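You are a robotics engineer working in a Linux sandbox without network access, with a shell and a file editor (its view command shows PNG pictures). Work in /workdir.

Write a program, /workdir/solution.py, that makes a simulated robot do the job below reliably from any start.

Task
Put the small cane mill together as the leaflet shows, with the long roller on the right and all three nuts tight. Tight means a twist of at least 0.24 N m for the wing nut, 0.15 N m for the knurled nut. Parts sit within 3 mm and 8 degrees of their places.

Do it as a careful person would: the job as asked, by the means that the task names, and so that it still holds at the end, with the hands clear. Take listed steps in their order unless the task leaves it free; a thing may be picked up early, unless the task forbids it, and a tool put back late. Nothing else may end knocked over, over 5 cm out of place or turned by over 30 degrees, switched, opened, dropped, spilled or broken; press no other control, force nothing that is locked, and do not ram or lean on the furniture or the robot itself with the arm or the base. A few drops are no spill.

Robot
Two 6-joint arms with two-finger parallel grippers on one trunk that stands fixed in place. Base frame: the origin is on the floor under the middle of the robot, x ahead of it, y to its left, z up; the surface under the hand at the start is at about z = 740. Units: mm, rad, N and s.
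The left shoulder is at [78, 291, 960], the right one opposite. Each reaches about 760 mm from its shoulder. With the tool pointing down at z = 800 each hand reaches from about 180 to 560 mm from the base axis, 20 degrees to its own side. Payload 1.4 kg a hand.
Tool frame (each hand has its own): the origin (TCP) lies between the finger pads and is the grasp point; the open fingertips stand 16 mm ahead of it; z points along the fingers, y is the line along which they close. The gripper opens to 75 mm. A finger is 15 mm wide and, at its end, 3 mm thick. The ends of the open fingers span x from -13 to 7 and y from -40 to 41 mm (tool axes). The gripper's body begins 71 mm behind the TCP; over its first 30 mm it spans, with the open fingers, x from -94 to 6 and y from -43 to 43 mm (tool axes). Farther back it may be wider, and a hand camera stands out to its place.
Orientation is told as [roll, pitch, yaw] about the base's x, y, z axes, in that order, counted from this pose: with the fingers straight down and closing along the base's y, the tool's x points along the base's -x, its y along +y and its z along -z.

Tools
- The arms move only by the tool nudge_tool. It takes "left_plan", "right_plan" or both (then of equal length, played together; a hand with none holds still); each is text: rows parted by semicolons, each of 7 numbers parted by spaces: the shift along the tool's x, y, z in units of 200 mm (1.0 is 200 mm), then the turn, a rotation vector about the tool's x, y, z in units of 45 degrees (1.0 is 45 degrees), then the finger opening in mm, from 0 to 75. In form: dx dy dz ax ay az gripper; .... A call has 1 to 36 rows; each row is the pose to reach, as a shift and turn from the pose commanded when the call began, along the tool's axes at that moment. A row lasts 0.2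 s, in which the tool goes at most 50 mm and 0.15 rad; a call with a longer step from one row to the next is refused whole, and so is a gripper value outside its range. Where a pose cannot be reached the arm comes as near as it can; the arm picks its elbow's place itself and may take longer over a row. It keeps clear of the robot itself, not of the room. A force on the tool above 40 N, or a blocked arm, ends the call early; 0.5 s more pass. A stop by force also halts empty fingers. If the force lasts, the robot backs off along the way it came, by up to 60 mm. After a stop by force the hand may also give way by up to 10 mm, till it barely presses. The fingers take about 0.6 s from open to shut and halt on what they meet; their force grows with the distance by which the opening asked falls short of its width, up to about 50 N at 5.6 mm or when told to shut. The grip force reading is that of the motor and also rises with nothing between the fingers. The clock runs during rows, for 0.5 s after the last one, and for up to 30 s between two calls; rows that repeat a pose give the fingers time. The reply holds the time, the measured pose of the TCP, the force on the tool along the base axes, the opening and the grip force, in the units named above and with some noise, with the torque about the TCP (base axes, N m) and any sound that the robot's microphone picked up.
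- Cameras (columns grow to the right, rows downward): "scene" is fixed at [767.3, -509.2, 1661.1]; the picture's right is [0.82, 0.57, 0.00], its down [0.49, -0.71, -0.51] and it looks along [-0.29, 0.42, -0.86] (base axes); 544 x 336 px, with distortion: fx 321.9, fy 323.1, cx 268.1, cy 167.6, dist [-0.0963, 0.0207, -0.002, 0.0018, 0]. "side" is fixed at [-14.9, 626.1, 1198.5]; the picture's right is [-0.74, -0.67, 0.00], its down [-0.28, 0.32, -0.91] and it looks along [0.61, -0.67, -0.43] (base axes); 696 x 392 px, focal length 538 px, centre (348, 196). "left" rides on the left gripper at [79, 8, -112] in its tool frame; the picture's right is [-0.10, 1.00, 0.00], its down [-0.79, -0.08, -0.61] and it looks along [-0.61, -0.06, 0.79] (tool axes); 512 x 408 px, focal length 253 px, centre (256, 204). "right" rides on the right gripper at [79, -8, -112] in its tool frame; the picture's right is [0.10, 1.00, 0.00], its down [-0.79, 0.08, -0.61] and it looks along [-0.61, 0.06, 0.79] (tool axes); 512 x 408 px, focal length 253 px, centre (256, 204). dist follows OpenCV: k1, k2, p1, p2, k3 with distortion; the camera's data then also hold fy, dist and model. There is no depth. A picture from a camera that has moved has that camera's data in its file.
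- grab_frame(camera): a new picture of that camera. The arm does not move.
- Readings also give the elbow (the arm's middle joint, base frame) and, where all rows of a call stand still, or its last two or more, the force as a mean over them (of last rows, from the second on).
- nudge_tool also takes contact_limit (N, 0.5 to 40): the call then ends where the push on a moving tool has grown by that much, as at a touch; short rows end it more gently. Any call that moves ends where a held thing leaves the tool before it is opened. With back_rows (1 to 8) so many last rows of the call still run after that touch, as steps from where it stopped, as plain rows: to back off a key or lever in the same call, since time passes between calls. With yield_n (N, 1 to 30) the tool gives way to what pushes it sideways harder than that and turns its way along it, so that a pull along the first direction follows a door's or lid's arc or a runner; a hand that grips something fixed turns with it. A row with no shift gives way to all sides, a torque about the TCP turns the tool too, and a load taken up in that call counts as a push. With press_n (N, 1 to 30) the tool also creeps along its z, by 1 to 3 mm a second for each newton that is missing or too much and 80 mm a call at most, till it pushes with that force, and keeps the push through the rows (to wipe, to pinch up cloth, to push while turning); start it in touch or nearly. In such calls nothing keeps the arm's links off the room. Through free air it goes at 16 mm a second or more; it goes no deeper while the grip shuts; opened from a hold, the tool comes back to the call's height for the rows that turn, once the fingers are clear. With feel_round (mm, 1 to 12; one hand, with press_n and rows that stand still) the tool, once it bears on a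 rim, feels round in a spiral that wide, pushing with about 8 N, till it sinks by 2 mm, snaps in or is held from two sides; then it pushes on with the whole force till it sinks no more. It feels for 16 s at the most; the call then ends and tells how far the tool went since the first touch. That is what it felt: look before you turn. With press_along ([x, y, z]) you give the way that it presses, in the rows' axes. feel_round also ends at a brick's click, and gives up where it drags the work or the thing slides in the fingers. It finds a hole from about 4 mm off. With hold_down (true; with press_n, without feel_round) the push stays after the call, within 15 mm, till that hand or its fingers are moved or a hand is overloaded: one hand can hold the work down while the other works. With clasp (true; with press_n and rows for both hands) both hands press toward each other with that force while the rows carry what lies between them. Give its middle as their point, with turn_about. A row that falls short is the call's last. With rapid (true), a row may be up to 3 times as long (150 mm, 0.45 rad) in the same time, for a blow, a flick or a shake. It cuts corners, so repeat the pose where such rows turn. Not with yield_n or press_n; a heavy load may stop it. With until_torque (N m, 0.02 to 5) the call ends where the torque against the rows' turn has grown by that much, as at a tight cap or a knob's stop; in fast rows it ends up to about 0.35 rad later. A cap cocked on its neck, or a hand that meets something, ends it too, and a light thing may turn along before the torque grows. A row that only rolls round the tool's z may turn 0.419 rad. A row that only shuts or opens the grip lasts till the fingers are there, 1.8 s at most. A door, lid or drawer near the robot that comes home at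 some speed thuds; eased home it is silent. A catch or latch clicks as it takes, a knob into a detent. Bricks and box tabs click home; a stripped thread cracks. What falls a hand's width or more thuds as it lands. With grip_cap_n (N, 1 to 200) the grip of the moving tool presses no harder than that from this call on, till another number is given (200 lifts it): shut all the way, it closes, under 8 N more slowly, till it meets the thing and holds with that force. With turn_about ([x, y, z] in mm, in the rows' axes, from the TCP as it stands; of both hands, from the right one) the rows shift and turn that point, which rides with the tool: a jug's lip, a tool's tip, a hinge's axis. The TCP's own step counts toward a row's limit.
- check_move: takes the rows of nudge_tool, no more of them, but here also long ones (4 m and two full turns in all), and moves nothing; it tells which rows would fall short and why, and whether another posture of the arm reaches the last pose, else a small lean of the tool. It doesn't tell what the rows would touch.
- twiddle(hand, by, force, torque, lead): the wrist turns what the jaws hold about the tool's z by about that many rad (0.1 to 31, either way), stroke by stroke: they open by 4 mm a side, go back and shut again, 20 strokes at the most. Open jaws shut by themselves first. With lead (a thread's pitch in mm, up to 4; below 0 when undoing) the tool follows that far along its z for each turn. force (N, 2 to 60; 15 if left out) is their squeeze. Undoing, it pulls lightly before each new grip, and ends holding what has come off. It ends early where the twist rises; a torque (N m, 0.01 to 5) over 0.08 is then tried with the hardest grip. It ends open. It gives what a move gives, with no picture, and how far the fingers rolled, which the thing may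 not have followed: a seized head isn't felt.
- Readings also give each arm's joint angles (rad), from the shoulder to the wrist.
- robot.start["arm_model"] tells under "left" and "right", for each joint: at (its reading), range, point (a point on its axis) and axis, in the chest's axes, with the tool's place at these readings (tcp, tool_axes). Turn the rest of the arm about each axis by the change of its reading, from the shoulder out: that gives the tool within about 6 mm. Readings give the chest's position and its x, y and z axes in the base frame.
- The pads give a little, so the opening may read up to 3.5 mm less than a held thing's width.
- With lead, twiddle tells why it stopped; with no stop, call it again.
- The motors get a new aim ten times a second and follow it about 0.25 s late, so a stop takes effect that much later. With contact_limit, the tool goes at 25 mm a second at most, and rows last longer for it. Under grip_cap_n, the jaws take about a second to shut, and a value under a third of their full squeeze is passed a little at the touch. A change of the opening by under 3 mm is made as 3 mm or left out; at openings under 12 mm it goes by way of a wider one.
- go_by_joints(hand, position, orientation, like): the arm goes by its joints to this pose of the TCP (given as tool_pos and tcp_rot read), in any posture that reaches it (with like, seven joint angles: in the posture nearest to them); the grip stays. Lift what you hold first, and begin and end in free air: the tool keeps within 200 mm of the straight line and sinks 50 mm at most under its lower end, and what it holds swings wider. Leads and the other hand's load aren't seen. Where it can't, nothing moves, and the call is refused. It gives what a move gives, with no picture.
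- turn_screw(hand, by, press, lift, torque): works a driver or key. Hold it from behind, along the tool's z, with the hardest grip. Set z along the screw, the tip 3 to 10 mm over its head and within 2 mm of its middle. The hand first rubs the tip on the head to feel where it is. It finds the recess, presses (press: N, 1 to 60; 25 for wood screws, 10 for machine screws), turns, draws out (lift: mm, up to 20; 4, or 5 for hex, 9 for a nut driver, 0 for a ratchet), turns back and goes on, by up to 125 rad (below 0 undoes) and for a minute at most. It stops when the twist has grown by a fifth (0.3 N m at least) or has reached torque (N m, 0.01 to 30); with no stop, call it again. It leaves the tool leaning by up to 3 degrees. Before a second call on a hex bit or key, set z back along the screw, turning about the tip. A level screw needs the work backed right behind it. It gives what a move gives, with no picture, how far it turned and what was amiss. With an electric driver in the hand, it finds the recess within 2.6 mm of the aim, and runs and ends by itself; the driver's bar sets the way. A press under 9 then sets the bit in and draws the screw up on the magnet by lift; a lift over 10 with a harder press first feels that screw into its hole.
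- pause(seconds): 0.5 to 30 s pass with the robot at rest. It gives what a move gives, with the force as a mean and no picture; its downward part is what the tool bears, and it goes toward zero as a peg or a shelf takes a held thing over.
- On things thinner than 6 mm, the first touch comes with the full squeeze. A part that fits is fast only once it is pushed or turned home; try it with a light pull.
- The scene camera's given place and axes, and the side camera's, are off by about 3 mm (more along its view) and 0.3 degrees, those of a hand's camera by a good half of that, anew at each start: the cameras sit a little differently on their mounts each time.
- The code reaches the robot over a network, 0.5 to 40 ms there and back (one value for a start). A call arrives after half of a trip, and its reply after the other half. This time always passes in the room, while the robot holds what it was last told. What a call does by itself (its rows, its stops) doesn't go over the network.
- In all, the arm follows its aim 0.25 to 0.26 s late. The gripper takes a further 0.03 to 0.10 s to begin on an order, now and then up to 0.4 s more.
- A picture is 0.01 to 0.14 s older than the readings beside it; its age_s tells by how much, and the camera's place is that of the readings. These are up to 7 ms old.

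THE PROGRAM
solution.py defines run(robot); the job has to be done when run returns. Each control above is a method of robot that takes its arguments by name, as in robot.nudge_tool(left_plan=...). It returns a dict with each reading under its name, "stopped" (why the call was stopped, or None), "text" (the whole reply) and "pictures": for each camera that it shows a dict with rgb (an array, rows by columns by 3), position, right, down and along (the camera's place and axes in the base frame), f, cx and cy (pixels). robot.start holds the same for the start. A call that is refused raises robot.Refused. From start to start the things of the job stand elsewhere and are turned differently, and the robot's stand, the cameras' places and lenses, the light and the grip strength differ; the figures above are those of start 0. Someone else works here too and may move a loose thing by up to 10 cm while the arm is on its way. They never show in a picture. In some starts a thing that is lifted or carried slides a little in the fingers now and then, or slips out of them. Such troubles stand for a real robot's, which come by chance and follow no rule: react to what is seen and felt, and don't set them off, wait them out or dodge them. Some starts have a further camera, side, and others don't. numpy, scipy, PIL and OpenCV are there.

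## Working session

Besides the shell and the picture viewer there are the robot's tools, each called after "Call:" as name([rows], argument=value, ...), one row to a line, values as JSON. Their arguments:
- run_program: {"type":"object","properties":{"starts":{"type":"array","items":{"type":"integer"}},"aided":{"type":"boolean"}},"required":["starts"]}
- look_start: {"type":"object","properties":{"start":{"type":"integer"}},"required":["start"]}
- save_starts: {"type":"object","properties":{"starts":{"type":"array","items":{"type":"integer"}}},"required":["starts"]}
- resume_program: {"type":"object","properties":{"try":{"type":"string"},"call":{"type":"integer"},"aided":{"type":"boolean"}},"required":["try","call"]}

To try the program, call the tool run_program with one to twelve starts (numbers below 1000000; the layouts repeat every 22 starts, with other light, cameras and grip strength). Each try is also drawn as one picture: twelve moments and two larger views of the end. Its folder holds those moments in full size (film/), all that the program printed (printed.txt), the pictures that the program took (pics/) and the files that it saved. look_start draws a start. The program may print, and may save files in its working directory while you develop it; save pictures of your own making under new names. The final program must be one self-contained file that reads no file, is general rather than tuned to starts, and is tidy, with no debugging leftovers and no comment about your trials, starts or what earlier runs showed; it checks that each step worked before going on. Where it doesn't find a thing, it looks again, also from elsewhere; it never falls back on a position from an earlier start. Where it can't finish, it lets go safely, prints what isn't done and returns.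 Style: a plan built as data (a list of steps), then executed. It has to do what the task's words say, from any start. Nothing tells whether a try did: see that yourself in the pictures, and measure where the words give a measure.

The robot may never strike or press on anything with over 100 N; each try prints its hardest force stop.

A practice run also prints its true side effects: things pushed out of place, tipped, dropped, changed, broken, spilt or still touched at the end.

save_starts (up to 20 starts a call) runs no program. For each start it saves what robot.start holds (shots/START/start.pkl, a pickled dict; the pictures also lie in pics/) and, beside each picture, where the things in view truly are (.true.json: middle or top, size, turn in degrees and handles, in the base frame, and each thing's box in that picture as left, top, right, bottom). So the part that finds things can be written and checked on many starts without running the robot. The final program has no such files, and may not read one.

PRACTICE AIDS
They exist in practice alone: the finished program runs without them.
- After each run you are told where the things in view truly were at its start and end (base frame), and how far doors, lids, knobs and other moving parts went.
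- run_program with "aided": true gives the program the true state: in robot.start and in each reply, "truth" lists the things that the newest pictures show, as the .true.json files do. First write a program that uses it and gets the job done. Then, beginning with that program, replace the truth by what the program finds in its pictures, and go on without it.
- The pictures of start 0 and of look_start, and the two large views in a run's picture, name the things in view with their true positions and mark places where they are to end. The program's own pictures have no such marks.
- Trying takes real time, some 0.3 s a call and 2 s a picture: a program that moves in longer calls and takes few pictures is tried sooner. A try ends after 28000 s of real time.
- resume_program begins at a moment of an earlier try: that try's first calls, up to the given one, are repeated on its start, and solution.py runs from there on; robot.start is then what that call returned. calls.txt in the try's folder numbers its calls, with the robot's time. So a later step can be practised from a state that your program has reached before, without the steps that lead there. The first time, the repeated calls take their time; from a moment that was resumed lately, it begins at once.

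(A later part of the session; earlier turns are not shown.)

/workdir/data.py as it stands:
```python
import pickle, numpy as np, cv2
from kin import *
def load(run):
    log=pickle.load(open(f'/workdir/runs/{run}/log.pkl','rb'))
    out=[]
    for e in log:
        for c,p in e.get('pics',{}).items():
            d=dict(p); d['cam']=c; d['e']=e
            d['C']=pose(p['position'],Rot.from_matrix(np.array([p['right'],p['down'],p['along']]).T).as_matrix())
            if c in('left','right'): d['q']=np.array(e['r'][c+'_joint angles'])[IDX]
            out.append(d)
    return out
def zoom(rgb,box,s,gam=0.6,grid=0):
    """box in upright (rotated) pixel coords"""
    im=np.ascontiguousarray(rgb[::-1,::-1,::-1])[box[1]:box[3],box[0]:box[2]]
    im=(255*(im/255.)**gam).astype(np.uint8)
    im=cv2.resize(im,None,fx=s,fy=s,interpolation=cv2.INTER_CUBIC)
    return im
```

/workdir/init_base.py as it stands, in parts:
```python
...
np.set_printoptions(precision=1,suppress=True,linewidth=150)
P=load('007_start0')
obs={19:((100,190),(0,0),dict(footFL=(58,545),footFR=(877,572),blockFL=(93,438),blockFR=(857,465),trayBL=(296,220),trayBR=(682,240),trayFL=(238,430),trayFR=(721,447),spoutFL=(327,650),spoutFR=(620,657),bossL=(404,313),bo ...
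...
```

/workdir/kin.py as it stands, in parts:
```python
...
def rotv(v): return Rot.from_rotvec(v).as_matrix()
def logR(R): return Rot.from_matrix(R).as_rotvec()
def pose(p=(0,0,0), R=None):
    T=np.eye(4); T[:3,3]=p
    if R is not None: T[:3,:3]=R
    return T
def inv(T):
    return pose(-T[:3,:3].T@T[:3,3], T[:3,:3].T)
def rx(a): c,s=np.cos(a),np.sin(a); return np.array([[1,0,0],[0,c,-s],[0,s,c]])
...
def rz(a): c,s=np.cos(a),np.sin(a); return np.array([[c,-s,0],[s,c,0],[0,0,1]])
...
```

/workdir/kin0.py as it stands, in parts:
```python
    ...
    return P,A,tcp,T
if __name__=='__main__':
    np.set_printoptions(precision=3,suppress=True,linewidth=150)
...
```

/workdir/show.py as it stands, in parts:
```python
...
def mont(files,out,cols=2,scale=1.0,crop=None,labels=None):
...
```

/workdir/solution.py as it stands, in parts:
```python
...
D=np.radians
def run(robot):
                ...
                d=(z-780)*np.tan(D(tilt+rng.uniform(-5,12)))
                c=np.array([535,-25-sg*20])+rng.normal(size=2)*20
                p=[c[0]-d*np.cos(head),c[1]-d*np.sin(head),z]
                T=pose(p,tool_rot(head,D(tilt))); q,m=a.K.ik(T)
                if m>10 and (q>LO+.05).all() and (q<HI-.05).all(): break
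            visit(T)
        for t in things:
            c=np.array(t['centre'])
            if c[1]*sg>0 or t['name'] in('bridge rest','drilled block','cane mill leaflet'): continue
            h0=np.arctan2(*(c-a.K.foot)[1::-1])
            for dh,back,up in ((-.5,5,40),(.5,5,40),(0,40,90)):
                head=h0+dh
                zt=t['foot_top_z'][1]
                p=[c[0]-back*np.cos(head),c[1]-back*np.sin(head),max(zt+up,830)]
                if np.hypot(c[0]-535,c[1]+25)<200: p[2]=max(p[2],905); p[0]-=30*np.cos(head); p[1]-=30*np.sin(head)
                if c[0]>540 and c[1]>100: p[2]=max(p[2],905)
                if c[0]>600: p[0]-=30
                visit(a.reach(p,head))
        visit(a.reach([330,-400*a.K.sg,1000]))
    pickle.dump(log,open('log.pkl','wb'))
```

```bash
cd /workdir; cat > vis.py <<'E'
import numpy as np, cv2
from scipy.spatial import ConvexHull
from kin import *
def unit(v): return v/np.maximum(np.linalg.norm(v,axis=-1,keepdims=True),1e-9)
def apply(T,p): return np.asarray(p)@T[:3,:3].T+T[:3,3]

class Shape:
    """A rigid body as a union of convex solids, and the edges that show on it."""
    def __init__(s,spacing=1.5):
        s.spacing=spacing; s.solids=[]; s.corners=[]; s.samples=[]; s.cones=[]
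    def count(s,length): return max(1,int(round(length/s.spacing)))
    def line(s,a,b,na,nb):
        a,b=np.array(a,float),np.array(b,float); n=s.count(np.linalg.norm(b-a))
        t=(np.arange(n)[:,None]+.5)/n
        s.samples.append(np.stack(np.broadcast_arrays(a+t*(b-a),unit(b-a),na,nb),1))
    def solid(s,points):
        h=ConvexHull(points); s.solids.append(np.unique(h.equations.round(5),axis=0)); s.corners.append(np.asarray(points,float))
    def prism(s,outline,z0,z1,frame=np.eye(4),skip=()):
        """outline: convex, anticlockwise"""
        o=np.array(outline,float); n=len(o); R=frame[:3,:3]; up=R[:,2]
        lo,hi=(apply(frame,np.c_[o,np.full(n,z)]) for z in (z0,z1))
        side=unit(np.cross(np.roll(lo,-1,0)-lo,up))
        s.solid(np.r_[lo,hi])
        for i in range(n):
            j=(i+1)%n
            s.line(hi[i],hi[j],side[i],up); s.line(lo[i],lo[j],side[i],-up); s.line(lo[j],hi[j],side[i],side[j])
        return s
    def box(s,x0,x1,y0,y1,z0,z1):
        (x0,x1),(y0,y1)=sorted((x0,x1)),sorted((y0,y1))
        return s.prism([(x0,y0),(x1,y0),(x1,y1),(x0,y1)],z0,z1)
    def circle(s,r,z,at,slope,up):
        n=s.count(2*np.pi*r); a=np.arange(n)*2*np.pi/n; e=np.c_[np.cos(a),np.sin(a),0*a]
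        side=unit(e+[0,0,slope]) if slope is not None else np.array([0,0,up])
        s.samples.append(np.stack(np.broadcast_arrays(e*r+[*at,z],np.cross([0,0,1],e),side,[0,0,up]),1))
    def cone(s,z0,z1,r0,r1=None,at=(0,0),rims=(True,True)):
        r1=r0 if r1 is None else r1; slope=(r0-r1)/(z1-z0)
        a=np.arange(20)*np.pi/10; e=np.c_[np.cos(a),np.sin(a),0*a]
        s.solid(np.r_[e*r0+[*at,z0],e*r1+[*at,z1]])
        if rims[0]: s.circle(r0,z0,at,slope,-1)
        if rims[1]: s.circle(r1,z1,at,slope,1)
        n=s.count(z1-z0); t=(np.arange(n)+.5)/n
        s.cones.append(np.stack(np.broadcast_arrays(at[0],at[1],z0+t*(z1-z0),r0+t*(r1-r0),slope),1))
        return s
    def hole(s,r,z,at=(0,0)):
        s.circle(r,z,at,None,1); return s
    def square_hole(s,h,z):
        c=[(h,h,z),(-h,h,z),(-h,-h,z),(h,-h,z)]
        for i in range(4): s.line(c[i-1],c[i],[0,0,1],[0,0,1])
        return s
    def done(s,keep=None):
        s.planes=np.vstack(s.solids).astype(np.float32); s.first=np.cumsum([0]+[len(p) for p in s.solids[:-1]])
        s.points=np.vstack(s.corners); s.centre=(s.points.min(0)+s.points.max(0))/2; s.radius=np.linalg.norm(s.points-s.centre,axis=1).max()
        S=np.vstack(s.samples) if s.samples else np.zeros((0,4,3)); s.cones=np.vstack(s.cones) if s.cones else np.zeros((0,5))
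        if keep is None:
            P,T,A,B=S.transpose(1,0,2); U=unit(np.cross(T,A)); a=(np.arange(12)+.5)*np.pi/6
            filled=sum(s.depth(P+.6*(np.cos(x)*A+np.sin(x)*U))<0 for x in a)
            keep=((filled!=6)|((A*B).sum(1)>.999))&(filled<11)
        s.keep=keep; s.samples=S[keep]
        return s
    def depth(s,P):
        return np.maximum.reduceat(P@s.planes[:,:3].T+s.planes[:,3],s.first,axis=1).min(1)
    def hides(s,P,eye,grow=-.2):
        """Which of the points are hidden from the eye by this body."""
        out=np.zeros(len(P),bool); d=unit(P-eye); c=s.centre-eye
        near=np.flatnonzero(np.linalg.norm(c-d*(d@c)[:,None],axis=1)<s.radius+abs(grow))
        if len(near):
            n=s.planes[:,:3]; a=(n@eye+s.planes[:,3]-grow).astype(np.float32); b=(P[near]-eye).astype(np.float32)@n.T
            t=-a/np.where(b==0,1e-9,b)
            enter=np.maximum.reduceat(np.where(b<0,t,0),s.first,axis=1); leave=np.minimum.reduceat(np.where(b>=0,t,1),s.first,axis=1)
            out[near]=(enter<leave).any(1)
        return out
    def edges(s,eye,pick=None):
        """Points and tangents of the edges and outlines that face the eye."""
        P,T,A,B=s.samples.transpose(1,0,2)
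        ok=[np.maximum((unit(eye-P)*A).sum(1),(unit(eye-P)*B).sum(1))>.02]; Ps,Ts=[P],[T]
        x,y,z,r,k=s.cones.T; dx,dy=eye[0]-x,eye[1]-y; c=(r-k*(eye[2]-z))/np.hypot(dx,dy)
        for sign in (1,-1):
            a=np.arctan2(dy,dx)+sign*np.arccos(np.clip(c,-1,1))
            Ps.append(np.c_[x+r*np.cos(a),y+r*np.sin(a),z]); Ts.append(unit(np.c_[-k*np.cos(a),-k*np.sin(a),np.ones(len(a))])); ok.append(abs(c)<.95)
        P,T=np.vstack(Ps),np.vstack(Ts)
        if pick is None:
            pick=np.flatnonzero(np.concatenate(ok)); pick=pick[~s.hides(P[pick],eye)]
        return P[pick],T[pick],pick

class View:
    def __init__(s,pic,C):
        s.f,s.c=pic['f'],np.array([pic['cx'],pic['cy']])-.5; s.C=C; s.rgb=pic['rgb']
        s.size=np.array(s.rgb.shape[1::-1])
        s.img=cv2.GaussianBlur(((s.rgb/255.)**.6*255).astype(np.float32),(0,0),.6)
    def project(s,P):
        X=apply(inv(s.C),P); return s.f*X[:,:2]/np.maximum(X[:,2:],1)+s.c,X
    def normals(s,X,T):
        t=T@s.C[:3,:3]; t=t[:,:2]-X[:,:2]*t[:,2:]/np.maximum(X[:,2:],1); l=np.linalg.norm(t,axis=1)
        return np.c_[t[:,1],-t[:,0]]/np.maximum(l,1e-9)[:,None],l
    def inside(s,u,X,margin=3):
        return (X[:,2]>20)&(u>margin).all(1)&(u<s.size-1-margin).all(1)
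    def search(s,u,n,reach,img=None):
        """Offset along each normal to the likeliest picture edge, and that edge's strength."""
        img=s.img if img is None else img
        d=np.arange(-reach-1,reach+1.01,.5); t=n[:,::-1]*[1,-1]; line=0
        for k in (-1,0,1):
            xy=((u+k*t)[:,None]+d[:,None]*n[:,None]).astype(np.float32)
            line=line+cv2.remap(img,xy,None,cv2.INTER_CUBIC,borderMode=cv2.BORDER_REPLICATE).reshape(len(u),len(d),-1)/3
        g=np.linalg.norm(line[:,2:]-line[:,:-2],axis=2); d=d[2:-2]
        a,b,c=g[:,:-2],g[:,1:-1],g[:,2:]
        score=np.where((b>a)&(b>=c),np.sqrt(b)*np.exp(-(d/reach)**2),0); k=score.argmax(1); i=np.arange(len(u))
        a,b,c=a[i,k],b[i,k],c[i,k]
        return d[k]+.25*(c-a)/np.maximum(2*b-a-c,1e-6)*(score[i,k]>0),b*(score[i,k]>0)
    def gradient(s,X,n):
        """How a pixel moves along its normal as the point moves in the base frame."""
        return (s.f/X[:,2:]*np.c_[n,-(n*X[:,:2]).sum(1)/X[:,2]])@s.C[:3,:3].T
    def mask(s,shape,T):
        m=np.zeros(s.rgb.shape[:2],np.uint8)
        for c in shape.corners:
            u,X=s.project(apply(T,c))
            if (X[:,2]>5).all(): cv2.fillConvexPoly(m,cv2.convexHull((u*16).astype(np.int32)),1,shift=4)
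        return m
E
cat > models.py <<'E'
from vis import *
DIM=dict(
base=dict(fx=49,fy=114.5,fz=6,bx=35,by=104,bz=36.3,tx=35,ty=64,tz=45,tw=3,sx=83,sy=32,sz=44.7,sw=3,s0=23.5,sy0=30,sx0=82.5,s1=33,
  by0=24,br=14,bh=9.3,bz1=49.5,cx=60,cr=18.5,ch=15.3,cz=45.5,py=86,pz=116.4,pr0=14,pr1=11,sr=4,stz=141),
bush=dict(r0=8.7,z=10,r=12.5,h=20,hole=6.8),
strainer=dict(r=14.5,z=27,r1=12,h=30),
short=dict(r=22,z0=14,z1=72,j=6,zj=84,q=4.3,h=102),
long=dict(r=22,z0=14,z1=72,j=6,zj=84,q=4.3,h=115,t=3,top=127),
plate=dict(x=100,y=16,h=10,a=24,ra=6.8,b=86,rb=4.8),
gear=dict(r=20.5,tip=27,w0=3,w1=1,h=9,hub=9.3,top=19,hole=5),
crank=dict(hub=10,h=12,hole=5,w=7,a0=0,a1=8,end=109,k=102,r0=8,r1=11.5,r2=8.5,z1=22,z2=45,top=60),
wing=dict(r0=8.5,r1=7,h=11,hole=4,t=2,x0=6,x1=14,z1=8,x2=18,z2=17,x3=16,z3=21,x4=12,z4=21,z0=3,z5=11),
knurl=dict(r=12,h=14,hole=3),
block=dict(x=70,y=30,h=22), rest=dict(a=54,b=66,y=30,h=12))
class NS:
    def __init__(s,d): s.__dict__.update(d)
def build(kind,d,s):
    d=NS(d)
    if kind=='base':
        s.box(-d.fx,d.fx,-d.fy,d.fy,0,d.fz).box(-d.bx,d.bx,-d.by,d.by,d.fz,d.bz)
        s.box(d.tx-d.tw,d.tx,-d.ty,d.ty,d.bz,d.tz).box(-d.sx0,-d.bx,-d.sy0,d.sy0,d.s0,d.s1).box(-d.sx,-d.sx+d.sw,-d.sy,d.sy,d.s1,d.sz)
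        s.cone(d.s1,d.cz,d.cr,at=(-d.cx,0)).hole(d.ch,d.cz,(-d.cx,0))
        for k in (1,-1):
            s.box(-d.tx,d.tx,k*(d.ty-d.tw),k*d.ty,d.bz,d.tz).box(-d.tx,-d.tx+d.tw,k*(d.sy-d.sw),k*d.ty,d.bz,d.tz)
            s.box(-d.sx,-d.tx,k*(d.sy-d.sw),k*d.sy,d.s1,d.sz)
            s.cone(d.bz,d.bz1,d.br,at=(0,k*d.by0)).hole(d.bh,d.bz1,(0,k*d.by0))
            s.cone(d.bz,d.pz,d.pr0,d.pr1,(0,k*d.py)).cone(d.pz,d.stz,d.sr,at=(0,k*d.py))
    elif kind=='bush': s.cone(0,d.z,d.r0).cone(d.z,d.h,d.r).hole(d.hole,d.h)
    elif kind=='strainer': s.cone(0,d.z,d.r).cone(d.z,d.h,d.r,d.r1,rims=(False,True))
    elif kind in('short','long'):
        s.cone(0,d.z0,d.j).cone(d.z0,d.z1,d.r).cone(d.z1,d.zj,d.j).box(-d.q,d.q,-d.q,d.q,d.zj,d.h)
        if kind=='long': s.cone(d.h,d.top,d.t)
    elif kind=='plate':
        s.box(-d.x,d.x,-d.y,d.y,0,d.h)
        for k in (1,-1): s.hole(d.ra,d.h,(k*d.a,0)).hole(d.rb,d.h,(k*d.b,0))
    elif kind=='gear':
        s.cone(0,d.h,d.r).box(-d.hub,d.hub,-d.hub,d.hub,d.h,d.top).square_hole(d.hole,d.top)
        for k in range(12): s.prism([(d.r-1,-d.w0),(d.tip,-d.w1),(d.tip,d.w1),(d.r-1,d.w0)],0,d.h,pose(R=rz((k+getattr(d,'ph',0))*np.pi/6)))
    elif kind=='crank':
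        s.box(-d.hub,d.hub,-d.hub,d.hub,0,d.h).square_hole(d.hole,d.h).box(d.hub,d.end,-d.w,d.w,d.a0,d.a1)
        at=(d.k,0); s.cone(d.a1,d.z1,d.r0,d.r1,at,(True,False)).cone(d.z1,d.z2,d.r1,d.r1,at,(False,False)).cone(d.z2,d.top,d.r1,d.r2,at,(False,True))
    elif kind=='wing':
        s.cone(0,d.h,d.r0,d.r1).hole(d.hole,d.h)
        for a in (0,np.pi): s.prism([(d.x0,d.z0),(d.x1,d.z1),(d.x2,d.z2),(d.x3,d.z3),(d.x4,d.z4),(d.x0,d.z5)],-d.t,d.t,pose(R=rz(a)@rx(np.pi/2)))
    elif kind=='knurl': s.cone(0,d.h,d.r).hole(d.hole,d.h)
    elif kind=='block': s.box(-d.x,d.x,-d.y,d.y,0,d.h)
    elif kind=='rest':
        for k in (1,-1): s.box(k*d.a,k*d.b,-d.y,d.y,0,d.h)
    return s
SP=dict(base=2.5,plate=2,block=3,rest=2,crank=1.5,short=1.5,long=1.5)
NAMES={'brass bush':'bush','short roller':'short','long roller':'long','mill gear':'gear','bridge plate':'plate','mill crank':'crank','drain strainer':'strainer','wing nut':'wing','knurled nut':'knurl','bridge rest':'rest','drilled block':'block'}
def shapes(DIM=DIM): return {k:build(k,d,Shape(SP.get(k,1.))).done() for k,d in DIM.items()}
def true_pose(t):
    k=NAMES.get(t['name']); T=pose([*t['centre'][:2],t['foot_top_z'][0]],rz(np.radians(t['yaw'])))
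    if k=='crank': T=T@pose([-52,0,0])
    return k,T
def draw(v,things,S,scale=3,box=None,extra=None):
    im=np.ascontiguousarray((255*(v.rgb[:,:,::-1]/255.)**.6).astype(np.uint8))
    im=cv2.resize(im,None,fx=scale,fy=scale,interpolation=cv2.INTER_CUBIC)
    for k,T in things:
        P,_,_=S[k].edges(apply(inv(T),v.C[:3,3])); P=apply(T,P)
        for k2,T2 in things:
            if T2 is not T: P=P[~S[k2].hides(apply(inv(T2),P),apply(inv(T2),v.C[:3,3]))]
        u,X=v.project(P); u=u[v.inside(u,X,0)]
        for p in (u+.5)*scale-.5: cv2.circle(im,(int(p[0]*16),int(p[1]*16)),int(16*min(1.3,scale/4)),(255,0,255),-1,cv2.LINE_AA,4)
    im=np.ascontiguousarray(im[::-1,::-1])
    if box: im=im[int(box[1]*scale):int(box[3]*scale),int(box[0]*scale):int(box[2]*scale)]
    return im
E
cat > cal1.py <<'E'
# coarse poses for the modelling pictures from the green silhouette
from data import *; from models import *; from show import mont
import time
np.set_printoptions(precision=1,suppress=True,linewidth=150)
P=load('007_start0'); S=shapes()
M=pose([536,-47.3,740],rz(np.radians(-1.3)))
things=[('base',M)]+[true_pose(t) for t in P[0]['e']['truth'] if t['name'] in NAMES]
if len(things)<15:
    import json; things=[('base',M)]+[true_pose(t) for t in json.load(open('shots/0/pics/000_scene.true.json'))['things']]
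def fingermask(P,side):
    m=np.percentile([p['rgb'].max(2) for p in P if p['cam']==side],90,axis=0)<85
    m=cv2.morphologyEx(m.astype(np.uint8),cv2.MORPH_CLOSE,np.ones((15,15),np.uint8))
    return cv2.dilate(m,np.ones((9,9),np.uint8))>0
FM={s:fingermask(P,s) for s in('left','right')}
def samples(v,things,S,fm,which=None):
    out=[]
    for i,(k,T) in enumerate(things):
        if which and k not in which: continue
        u,X=v.project(apply(T,S[k].centre[None]))
        if X[0,2]<20 or not v.inside(u,X,-S[k].radius*v.f/X[0,2]*1.5)[0]: continue
        p,t,pick=S[k].edges(apply(inv(T),v.C[:3,3])); p=apply(T,p); t=t@T[:3,:3].T
        u,X=v.project(p); n,l=v.normals(X,t); ok=v.inside(u,X)&(l>.3)
        ok[ok]=~fm[u[ok,1].astype(int),u[ok,0].astype(int)]
        for j,(k2,T2) in enumerate(things):
            if j!=i and ok.any(): ok[ok]=~S[k2].hides(apply(inv(T2),p[ok]),apply(inv(T2),v.C[:3,3]),-.2)
        if ok.sum()>5: out.append((i,p[ok],u[ok],X[ok],n[ok],pick[ok]))
    return out
def fit(v,C0,fm,reaches,sig=(6,.05)):
    for reach in reaches:
        o=samples(v,things,S,fm)
        if not o: return 0
        p,u,X,n=[np.vstack([x[i] for x in o]) for i in (1,2,3,4)]
        d,st=v.search(u,n,reach); G=v.gradient(X,n); J=-np.c_[G,np.cross(p-v.C[:3,3],G)]
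        w0=np.clip(st/(25 if reach>3 else 10),0,1)**2; x=np.zeros(6)
        W=np.r_[[1/sig[0]]*3,[1/sig[1]]*3]**2*30; e=np.r_[v.C[:3,3]-C0[:3,3],logR(v.C[:3,:3]@C0[:3,:3].T)]
        for it in range(6):
            w=w0/(1+((d-J@x)/(reach/4))**2)
            x=np.linalg.solve(J.T@(J*w[:,None])+np.diag(W),J.T@(w*d)-W*e)
        v.C=pose(v.C[:3,3]+x[:3],rotv(x[3:])@v.C[:3,:3])
    return np.mean((abs(d)<.7)&(st>5))
if __name__=='__main__':
  Cs=[]
  for i,p in enumerate(P):
    v=View(p,p['C'].copy()); fm=FM[p['cam']]
    r=v.img/v.img.sum(2,keepdims=True); med=np.median(r[~fm],axis=0)
    fg=(np.linalg.norm(r-med,axis=2)>.04).astype(np.float32); fg=(fg*2-1)*~fm
    m=np.max([v.mask(S[k],T) for k,T in things],axis=0).astype(np.float32)
    m=m-cv2.GaussianBlur(m,(0,0),6)
    c=cv2.matchTemplate(cv2.copyMakeBorder(fg.astype(np.float32),32,32,32,32,0),m,cv2.TM_CCORR)
    dy,dx=np.array(np.unravel_index(c.argmax(),c.shape))-32
    v.C[:3,:3]=v.C[:3,:3]@rotv(np.array([dy,-dx,0])/v.f/1.15)
    q=fit(v,p['C'],fm,[12,10,8,6,5,4,3,3,2,2]); Cs.append(v.C)
    e=np.r_[v.C[:3,3]-p['C'][:3,3],57.3*logR(v.C[:3,:3]@p['C'][:3,:3].T)]
    if i%3==0 or q<.3: print(i,dx,dy,round(q,2),e)
  pickle.dump(Cs,open('Cs.pkl','wb'))
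  mont([draw(View(P[i],Cs[i]),things,S,2,(0,150,512,408)) for i in (19,46,27,74)],'v/a.png',2)
E
time python3 cal1.py
```

```text
0 0 20 0.64 [-0.1 -3.6  0.6 -2.9  3.1 -0.4]
3 11 21 0.66 [ 1.7 -2.4 -3.9 -3.3  2.9 -0.2]
6 16 17 0.68 [ 3.3 -2.3 -5.4 -3.7  3.  -0.3]
9 -8 17 0.71 [ 1.9 -0.9 -1.6 -2.7  3.6  0.1]
12 15 20 0.66 [ 1.7 -3.1 -4.8 -3.4  2.9 -0.2]
15 -14 14 0.73 [-4.   1.4 -1.5 -2.1  4.3  0.4]
18 7 22 0.67 [ 0.2 -3.4 -1.8 -3.   3.2 -0.1]
21 2 22 0.67 [ 0.2 -3.1 -0.5 -2.8  3.3 -0.1]
24 6 23 0.69 [ 1.3 -1.  -1.8 -3.1  3.4  0. ]
27 -13 17 0.43 [-6.9 -1.1  1.1 -0.9  3.8  0.4]
30 -15 20 0.6 [-6.8 -0.2 -2.6  0.6  4.5  0.3]
33 -13 21 0.65 [-6.2 -0.1  0.4  0.4  4.5  0.1]
36 1 17 0.63 [ 1.2 -0.4  0.6 -2.8  2.5 -0.9]
39 -1 7 0.64 [ 6.  -2.5  4.4 -0.1  4.1 -0.1]
42 1 13 0.55 [ 0.2 -4.3  1.  -1.3  1.8 -0.1]
45 -5 0 0.61 [-6.6 -1.3  1.2  0.  -0.2  2.5]
48 -3 0 0.55 [-4.4 -2.6 -3.7 -0.5  0.1  2. ]
51 -1 -5 0.66 [-4.9 -0.7 -5.1 -1.4 -2.1  1.8]
54 -2 -2 0.54 [-1.5  2.  -3.4 -1.   0.   1.7]
57 -1 -5 0.5 [-1.1 -1.3 -2.3 -1.2 -0.5  1.7]
60 1 -4 0.59 [-6.4 -1.9 -6.5 -1.2 -1.8  1.5]
63 -4 -2 0.54 [-2.7 -1.8 -3.7 -0.8 -0.3  2. ]
66 -3 1 0.6 [-2.5  3.1 -2.8 -0.6  0.2  1.7]
69 -2 -4 0.62 [-4.4  0.1 -5.3 -1.2 -1.4  1.9]
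72 -6 -3 0.58 [-4.3 -7.6 -2.6  0.4 -1.3  2.2]
75 6 -9 0.66 [-0.2 -3.2  4.  -1.3 -1.7  1.3]
78 -1 -4 0.5 [ 4.  -3.4 -3.7 -0.3 -1.   2.1]
81 3 -5 0.62 [-2.  -4.6  4.3 -1.  -1.4  1.4]
84 2 -4 0.62 [-2.7 -7.5 -1.3  0.6 -1.5  2.3]
87 2 -8 0.67 [-0.1 -5.9  0.3 -0.4 -1.6  2. ]
real	0m32.184s
user	1m2.522s
sys	0m0.232s
```

View /workdir/v/a.png

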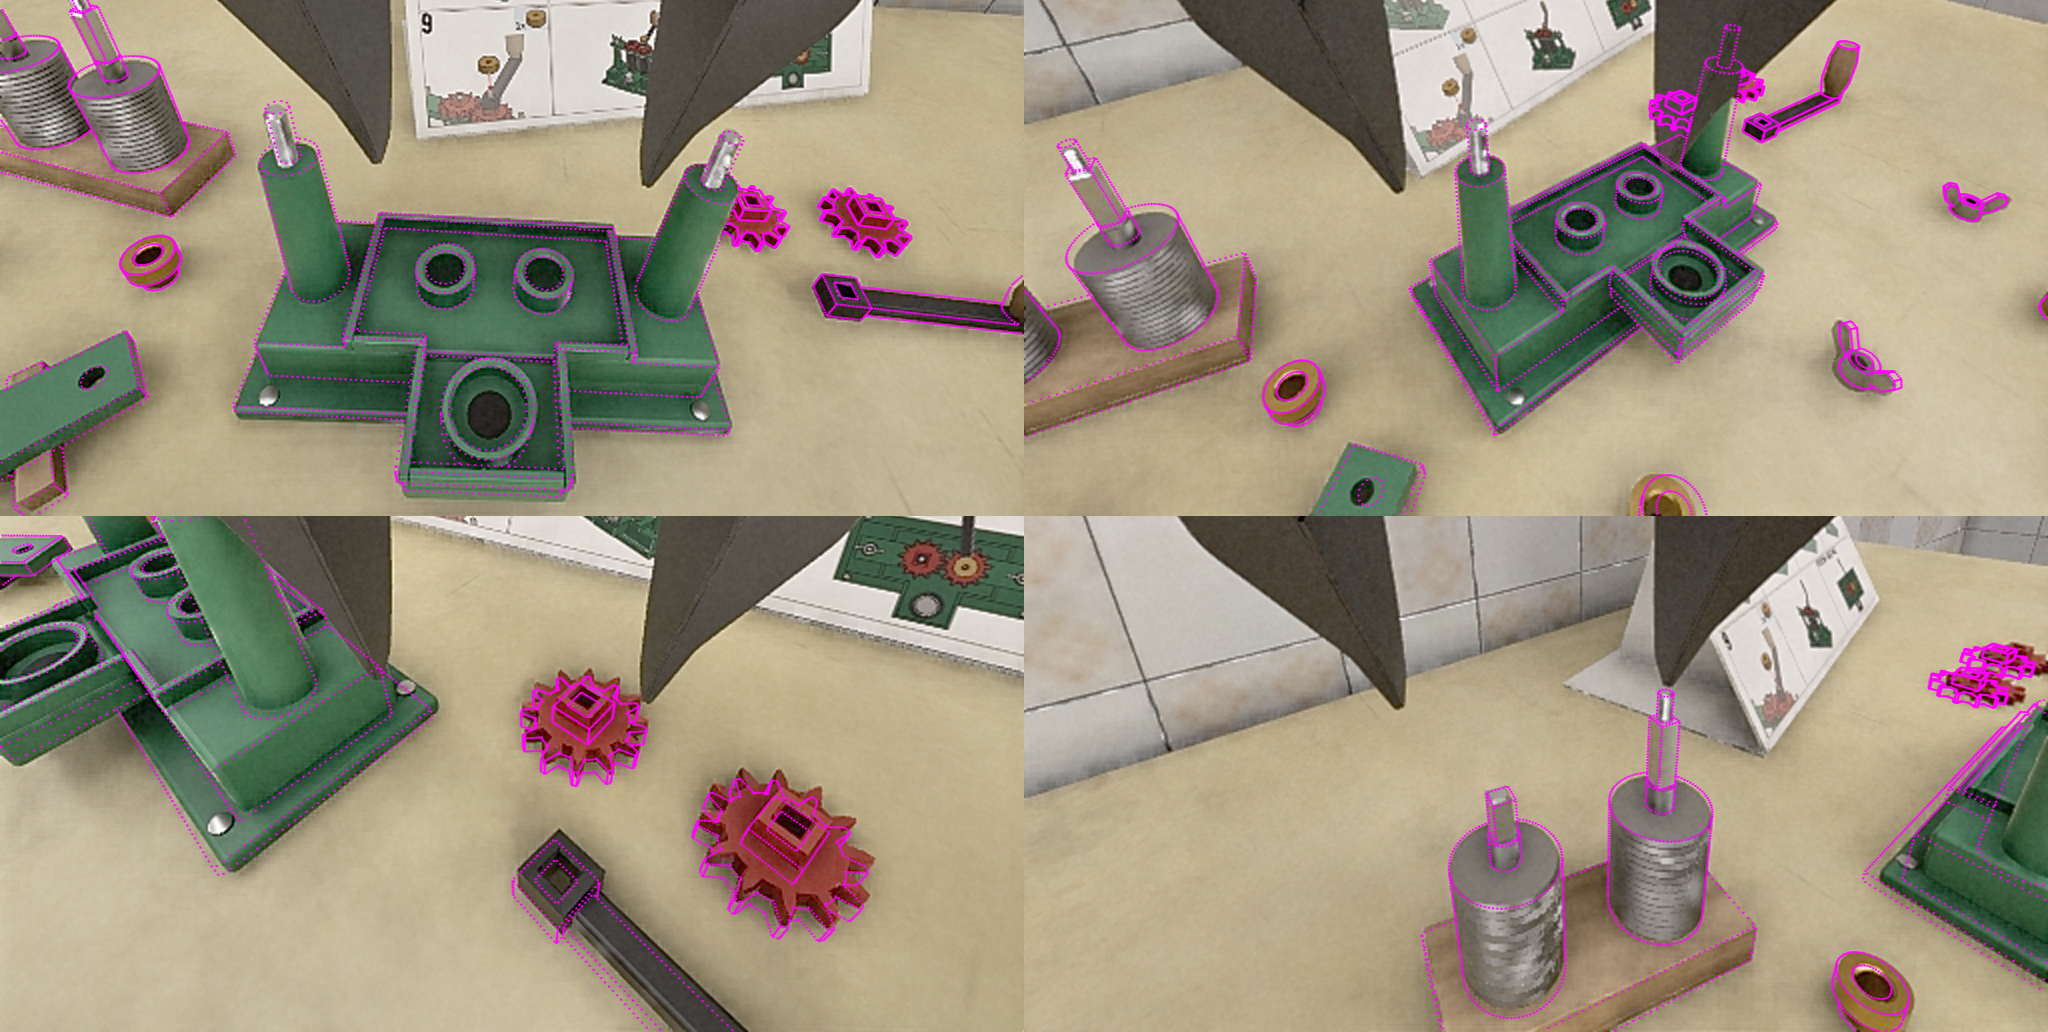

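```bash
cd /workdir; cat > cal2.py <<'E'
import os; os.environ['OMP_NUM_THREADS']='1'; os.environ['OPENBLAS_NUM_THREADS']='1'
import sys,copy
from cal1 import *
import cal1
class Fixed(Shape):
    def __init__(s,sp,counts=None): super().__init__(sp); s.given=counts; s.counts=[]
    def count(s,l):
        n=s.given[len(s.counts)] if s.given else super().count(l); s.counts.append(n); return n
FIX={'bush':['h'],'strainer':['h'],'short':['h'],'long':['top'],'plate':['h','x'],'gear':[],'crank':['a0'],'wing':[],'knurl':['h'],'block':['h'],'rest':['h'],'base':[]}
if os.path.exists('cal.pkl') and 'new' not in sys.argv: D,things,Cs=pickle.load(open('cal.pkl','rb'))
else: D=copy.deepcopy(DIM); Cs=pickle.load(open('Cs.pkl','rb'))
for k in DIM:
    for n in DIM[k]: D[k].setdefault(n,DIM[k][n])
T0=[T for k,T in cal1.things]
V=[View(p,C) for p,C in zip(P,Cs)]
par=[(k,n) for k in D for n in D[k] if n not in FIX[k]]
nd=len(par); nt=3*len(things); N=nd+nt+6*len(V)
for reach in [float(a) for a in sys.argv[1].split(',')]:
    S={k:build(k,D[k],Fixed(SP.get(k,1.))).done() for k in D}
    dS={}
    for k,n in par:
        d=dict(D[k]); d[n]+=.02; dS[k,n]=build(k,d,Fixed(1,S[k].counts)).done(S[k].keep)
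    blocks=[]
    for iv,v in enumerate(V):
        for i,p,u,X,n,pick in samples(v,things,S,FM[P[iv]['cam']]):
            k,T=things[i]; d,st=v.search(u,n,reach); G=v.gradient(X,n); eye=apply(inv(T),v.C[:3,3])
            p0=S[k].edges(eye,pick)[0]; Gl=G@T[:3,:3]
            idx=[j for j,x in enumerate(par) if x[0]==k]
            Jd=np.array([((dS[par[j]].edges(eye,pick)[0]-p0)/.02*Gl).sum(1) for j in idx]).T
            J=np.c_[Jd,G[:,:2],np.cross(p-T[:3,3],G)[:,2],-G,-np.cross(p-v.C[:3,3],G)]
            px=SP.get(k,1.)*v.f/X[:,2]
            blocks.append((np.r_[idx,nd+3*i+np.arange(3),nd+nt+6*iv+np.arange(6)].astype(int),J,d,np.clip(st/12,0,1)**2*np.clip(px/2,0,1),k))
    W=np.zeros(N); e=np.zeros(N)
    W[:nd]=2; e[:nd]=[D[k][n]-DIM[k][n] for k,n in par]
    for i,(k,T) in enumerate(things):
        W[nd+3*i:nd+3*i+3]=[1e-3,1e-3,1] if k=='base' else [100,100,1e4]
        e[nd+3*i:nd+3*i+3]=[*(T[:2,3]-T0[i][:2,3]),logR(T[:3,:3]@T0[i][:3,:3].T)[2]]
    for i,v in enumerate(V):
        o=nd+nt+6*i; W[o:o+6]=[.03]*3+[300]*3; e[o:o+6]=np.r_[v.C[:3,3]-P[i]['C'][:3,3],logR(v.C[:3,:3]@P[i]['C'][:3,:3].T)]
    x=np.zeros(N)
    for it in range(8):
        A=np.diag(W); b=-W*e
        for idx,J,d,w0,k in blocks:
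            w=w0/(1+((d-J@x[idx])/(reach/(2 if it<2 else 4)))**2); A[np.ix_(idx,idx)]+=J.T@(J*w[:,None]); b[idx]+=J.T@(w*d)
        x=np.linalg.solve(A,b)
    for j,(k,n) in enumerate(par): D[k][n]+=float(np.clip(x[j],-1.5,1.5))
    things=[(k,pose(T[:3,3]+[*x[nd+3*i:nd+3*i+2],0],rz(x[nd+3*i+2])@T[:3,:3])) for i,(k,T) in enumerate(things)]
    for i,v in enumerate(V):
        y=x[nd+nt+6*i:nd+nt+6*i+6]; v.C=pose(v.C[:3,3]+y[:3],rotv(y[3:])@v.C[:3,:3])
    print(reach,np.mean(np.concatenate([abs(b[2])<.5 for b in blocks])),flush=True)
pickle.dump((D,things,[v.C for v in V]),open('cal.pkl','wb'))
for k in D: print(k,' '.join('%s=%.2f'%x for x in D[k].items()),' in:%.2f'%np.mean(np.concatenate([abs(b[2])<.5 for b in blocks if b[4]==k])))
for (k,T),t in zip(things,T0): print(k,T[:2,3]-t[:2,3],round(57.3*logR(T[:3,:3]@t[:3,:3].T)[2],1),end='; ')
E
time python3 cal2.py 8,8,6,6,5,5,4,4,3,3,3,2.5,2,2,2,2 new
```

```text
8.0 0.33861706004603015
8.0 0.4325508266751048Traceback (most recent call last):
  File "/workdir/cal2.py", line 19, in <module>
    S={k:build(k,D[k],Fixed(SP.get(k,1.))).done() for k in D}
         ~~~~~^^^^^^^^^^^^^^^^^^^^^^^^^^^^
  File "/workdir/models.py", line 21, in build
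    s.box(d.tx-d.tw,d.tx,-d.ty,d.ty,d.bz,d.tz).box(-d.sx0,-d.bx,-d.sy0,d.sy0,d.s0,d.s1).box(-d.sx,-d.sx+d.sw,-d.sy,d.sy,d.s1,d.sz)
    ~~~~~^^^^^^^^^^^^^^^^^^^^^^^^^^^^^^^^^^^^^
  File "/workdir/vis.py", line 30, in box
    return s.prism([(x0,y0),(x1,y0),(x1,y1),(x0,y1)],z0,z1)
           ~~~~~~~^^^^^^^^^^^^^^^^^^^^^^^^^^^^^^^^^^^^^^^^^
  File "/workdir/vis.py", line 23, in prism
    s.solid(np.r_[lo,hi])
    ~~~~~~~^^^^^^^^^^^^^^
  File "/workdir/vis.py", line 17, in solid
    h=ConvexHull(points); s.solids.append(np.unique(h.equations.round(5),axis=0)); s.corners.append(np.asarray(points,float))
  File "scipy/spatial/_qhull.pyx", line 2492, in scipy.spatial._qhull.ConvexHull.__init__
  File "scipy/spatial/_qhull.pyx", line 356, in scipy.spatial._qhull._Qhull.__init__
scipy.spatial._qhull.QhullError: QH6013 qhull input error: input is less than 3-dimensional since all points have the same x coordinate 34.15

While executing:  | qhull i Qt
Options selected for Qhull 2020.2.r 2020/08/31:
  run-id 704490436  incidence  Qtriangulate  _pre-merge  _zero-centrum
  _max-width 1.3e+02  Error-roundoff 8.7e-14  _one-merge 6.1e-13
  _near-inside 3e-12  Visible-distance 1.7e-13  U-max-coplanar 1.7e-13
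  Width-outside 3.5e-13  _wide-facet 1e-12  _maxoutside 7e-13


real	0m13.599s
user	0m13.185s
sys	0m0.404s
```

```bash
cd /workdir; python3 - <<'E'
s=open('cal2.py').read()
s=s.replace("    for i,(k,T) in enumerate(things):\n        W[nd+3*i","    if reach>4: W[:nd]=1e7\n    if reach>2:\n        for j,x in enumerate(par):\n            if x[1] in('tw','sw','ch','cr','t','w1','w0'): W[j]=1e7\n    for i,(k,T) in enumerate(things):\n        W[nd+3*i")
open('cal2.py','w').write(s)
E
time python3 cal2.py 8,8,6,5,4,4,3,3,3,2.5,2.5,2,2,2,1.5,1.5 new; cat > showcal.py <<'E'
from cal1 import *
D,things,Cs=pickle.load(open('cal.pkl','rb')); S=shapes(D)
def z(i,k,n=0,sz=400):
    v=View(P[i],Cs[i]); T=[T for kk,T in things if kk==k][n]
    u,X=v.project(apply(T,S[k].points)); u=np.array([512,408])-u; c=(u.min(0)+u.max(0))/2; h=min(np.ptp(u,axis=0).max()*.55,200)
    c=np.clip(c,h,[512-h,408-h])
    return draw(v,things,S,sz/2/h,(c[0]-h,c[1]-h,c[0]+h,c[1]+h))[:sz,:sz]
if __name__=='__main__':
  for s in S.values(): s.samples=s.samples[::2]; s.cones=s.cones[::2]
  mont([z(75,'short'),z(74,'long'),z(27,'gear',1),z(30,'crank'),z(29,'crank'),z(38,'wing',1),z(46,'wing',0),z(1,'wing',0),z(39,'knurl'),z(41,'knurl'),z(74,'bush',1),z(46,'bush',1),z(87,'strainer'),z(84,'plate'),z(26,'gear',0)],'v/a.png',5)
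E
python3 showcal.py
```

```text
8.0 0.33861706004603015
8.0 0.39164669970788063
6.0 0.4396146531648563
5.0 0.46680639693031445
4.0 0.49486287862852335
4.0 0.6542563802481614
3.0 0.7209534567719332
3.0 0.7358872491513784
3.0 0.7404866268587591
2.5 0.7515530396258921
2.5 0.756111456730297
2.0 0.7688386337479599
2.0 0.7761176524249197
2.0 0.7768236271681028
1.5 0.7859757601670805
1.5 0.7837202535659759
base fx=49.11 fy=114.39 fz=8.15 bx=35.31 by=103.10 bz=39.54 tx=35.89 ty=63.84 tz=47.03 tw=3.53 sx=83.84 sy=31.82 sz=47.22 sw=3.60 s0=24.81 sy0=31.28 sx0=83.34 s1=39.73 by0=24.03 br=13.92 bh=9.35 bz1=51.32 cx=59.07 cr=18.54 ch=15.05 cz=48.24 py=85.08 pz=118.21 pr0=14.01 pr1=10.82 sr=3.88 stz=142.70  in:0.76
bush r0=8.43 z=10.73 r=12.91 h=20.00 hole=7.34  in:0.89
strainer r=14.33 z=26.87 r1=11.41 h=30.00  in:0.80
short r=21.75 z0=14.95 z1=69.22 j=5.50 zj=83.43 q=4.08 h=102.00  in:0.73
long r=21.84 z0=15.11 z1=68.77 j=4.85 zj=83.30 q=4.10 h=113.82 t=2.75 top=127.00  in:0.73
plate x=100.00 y=15.94 h=10.00 a=24.05 ra=6.26 b=85.06 rb=4.44  in:0.92
gear r=19.65 tip=27.08 w0=3.20 w1=0.78 h=8.18 hub=8.50 top=18.10 hole=4.82  in:0.75
crank hub=9.98 h=13.22 hole=5.40 w=5.48 a0=0.00 a1=9.34 end=111.23 k=102.12 r0=6.61 r1=11.23 r2=7.97 z1=21.97 z2=47.07 top=59.13  in:0.87
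wing r0=9.04 r1=7.56 h=10.62 hole=4.01 t=1.82 x0=7.03 x1=14.13 z1=8.05 x2=18.15 z2=13.77 x3=17.96 z3=20.45 x4=11.92 z4=20.63 z0=0.90 z5=10.61  in:0.83
knurl r=12.74 h=14.00 hole=3.01  in:0.69
block x=69.84 y=29.89 h=22.00  in:0.86
rest a=54.36 b=65.88 y=29.64 h=12.00  in:0.77
base [-0.9 -3. ] 1.2; bush [-0.  -0.2] -0.0; short [ 0.1 -0. ] 0.4; gear [-0.3  0.2] -0.0; bush [-0.1 -0.4] 0.0; long [-0.1  0.3] 0.2; gear [ 0.1 -0. ] -0.2; plate [0.4 0. ] -0.3; crank [ 0.1 -0.3] 0.0; strainer [0.1 0.5] 0.0; wing [0.1 0.2] 0.4; wing [-0.4 -0.3] -0.4; knurl [ 0.2 -0. ] 0.0; rest [0.3 0. ] -0.2; block [-0.5  0.2] -0.1; 
real	1m29.250s
user	1m28.842s
sys	0m0.384s
```

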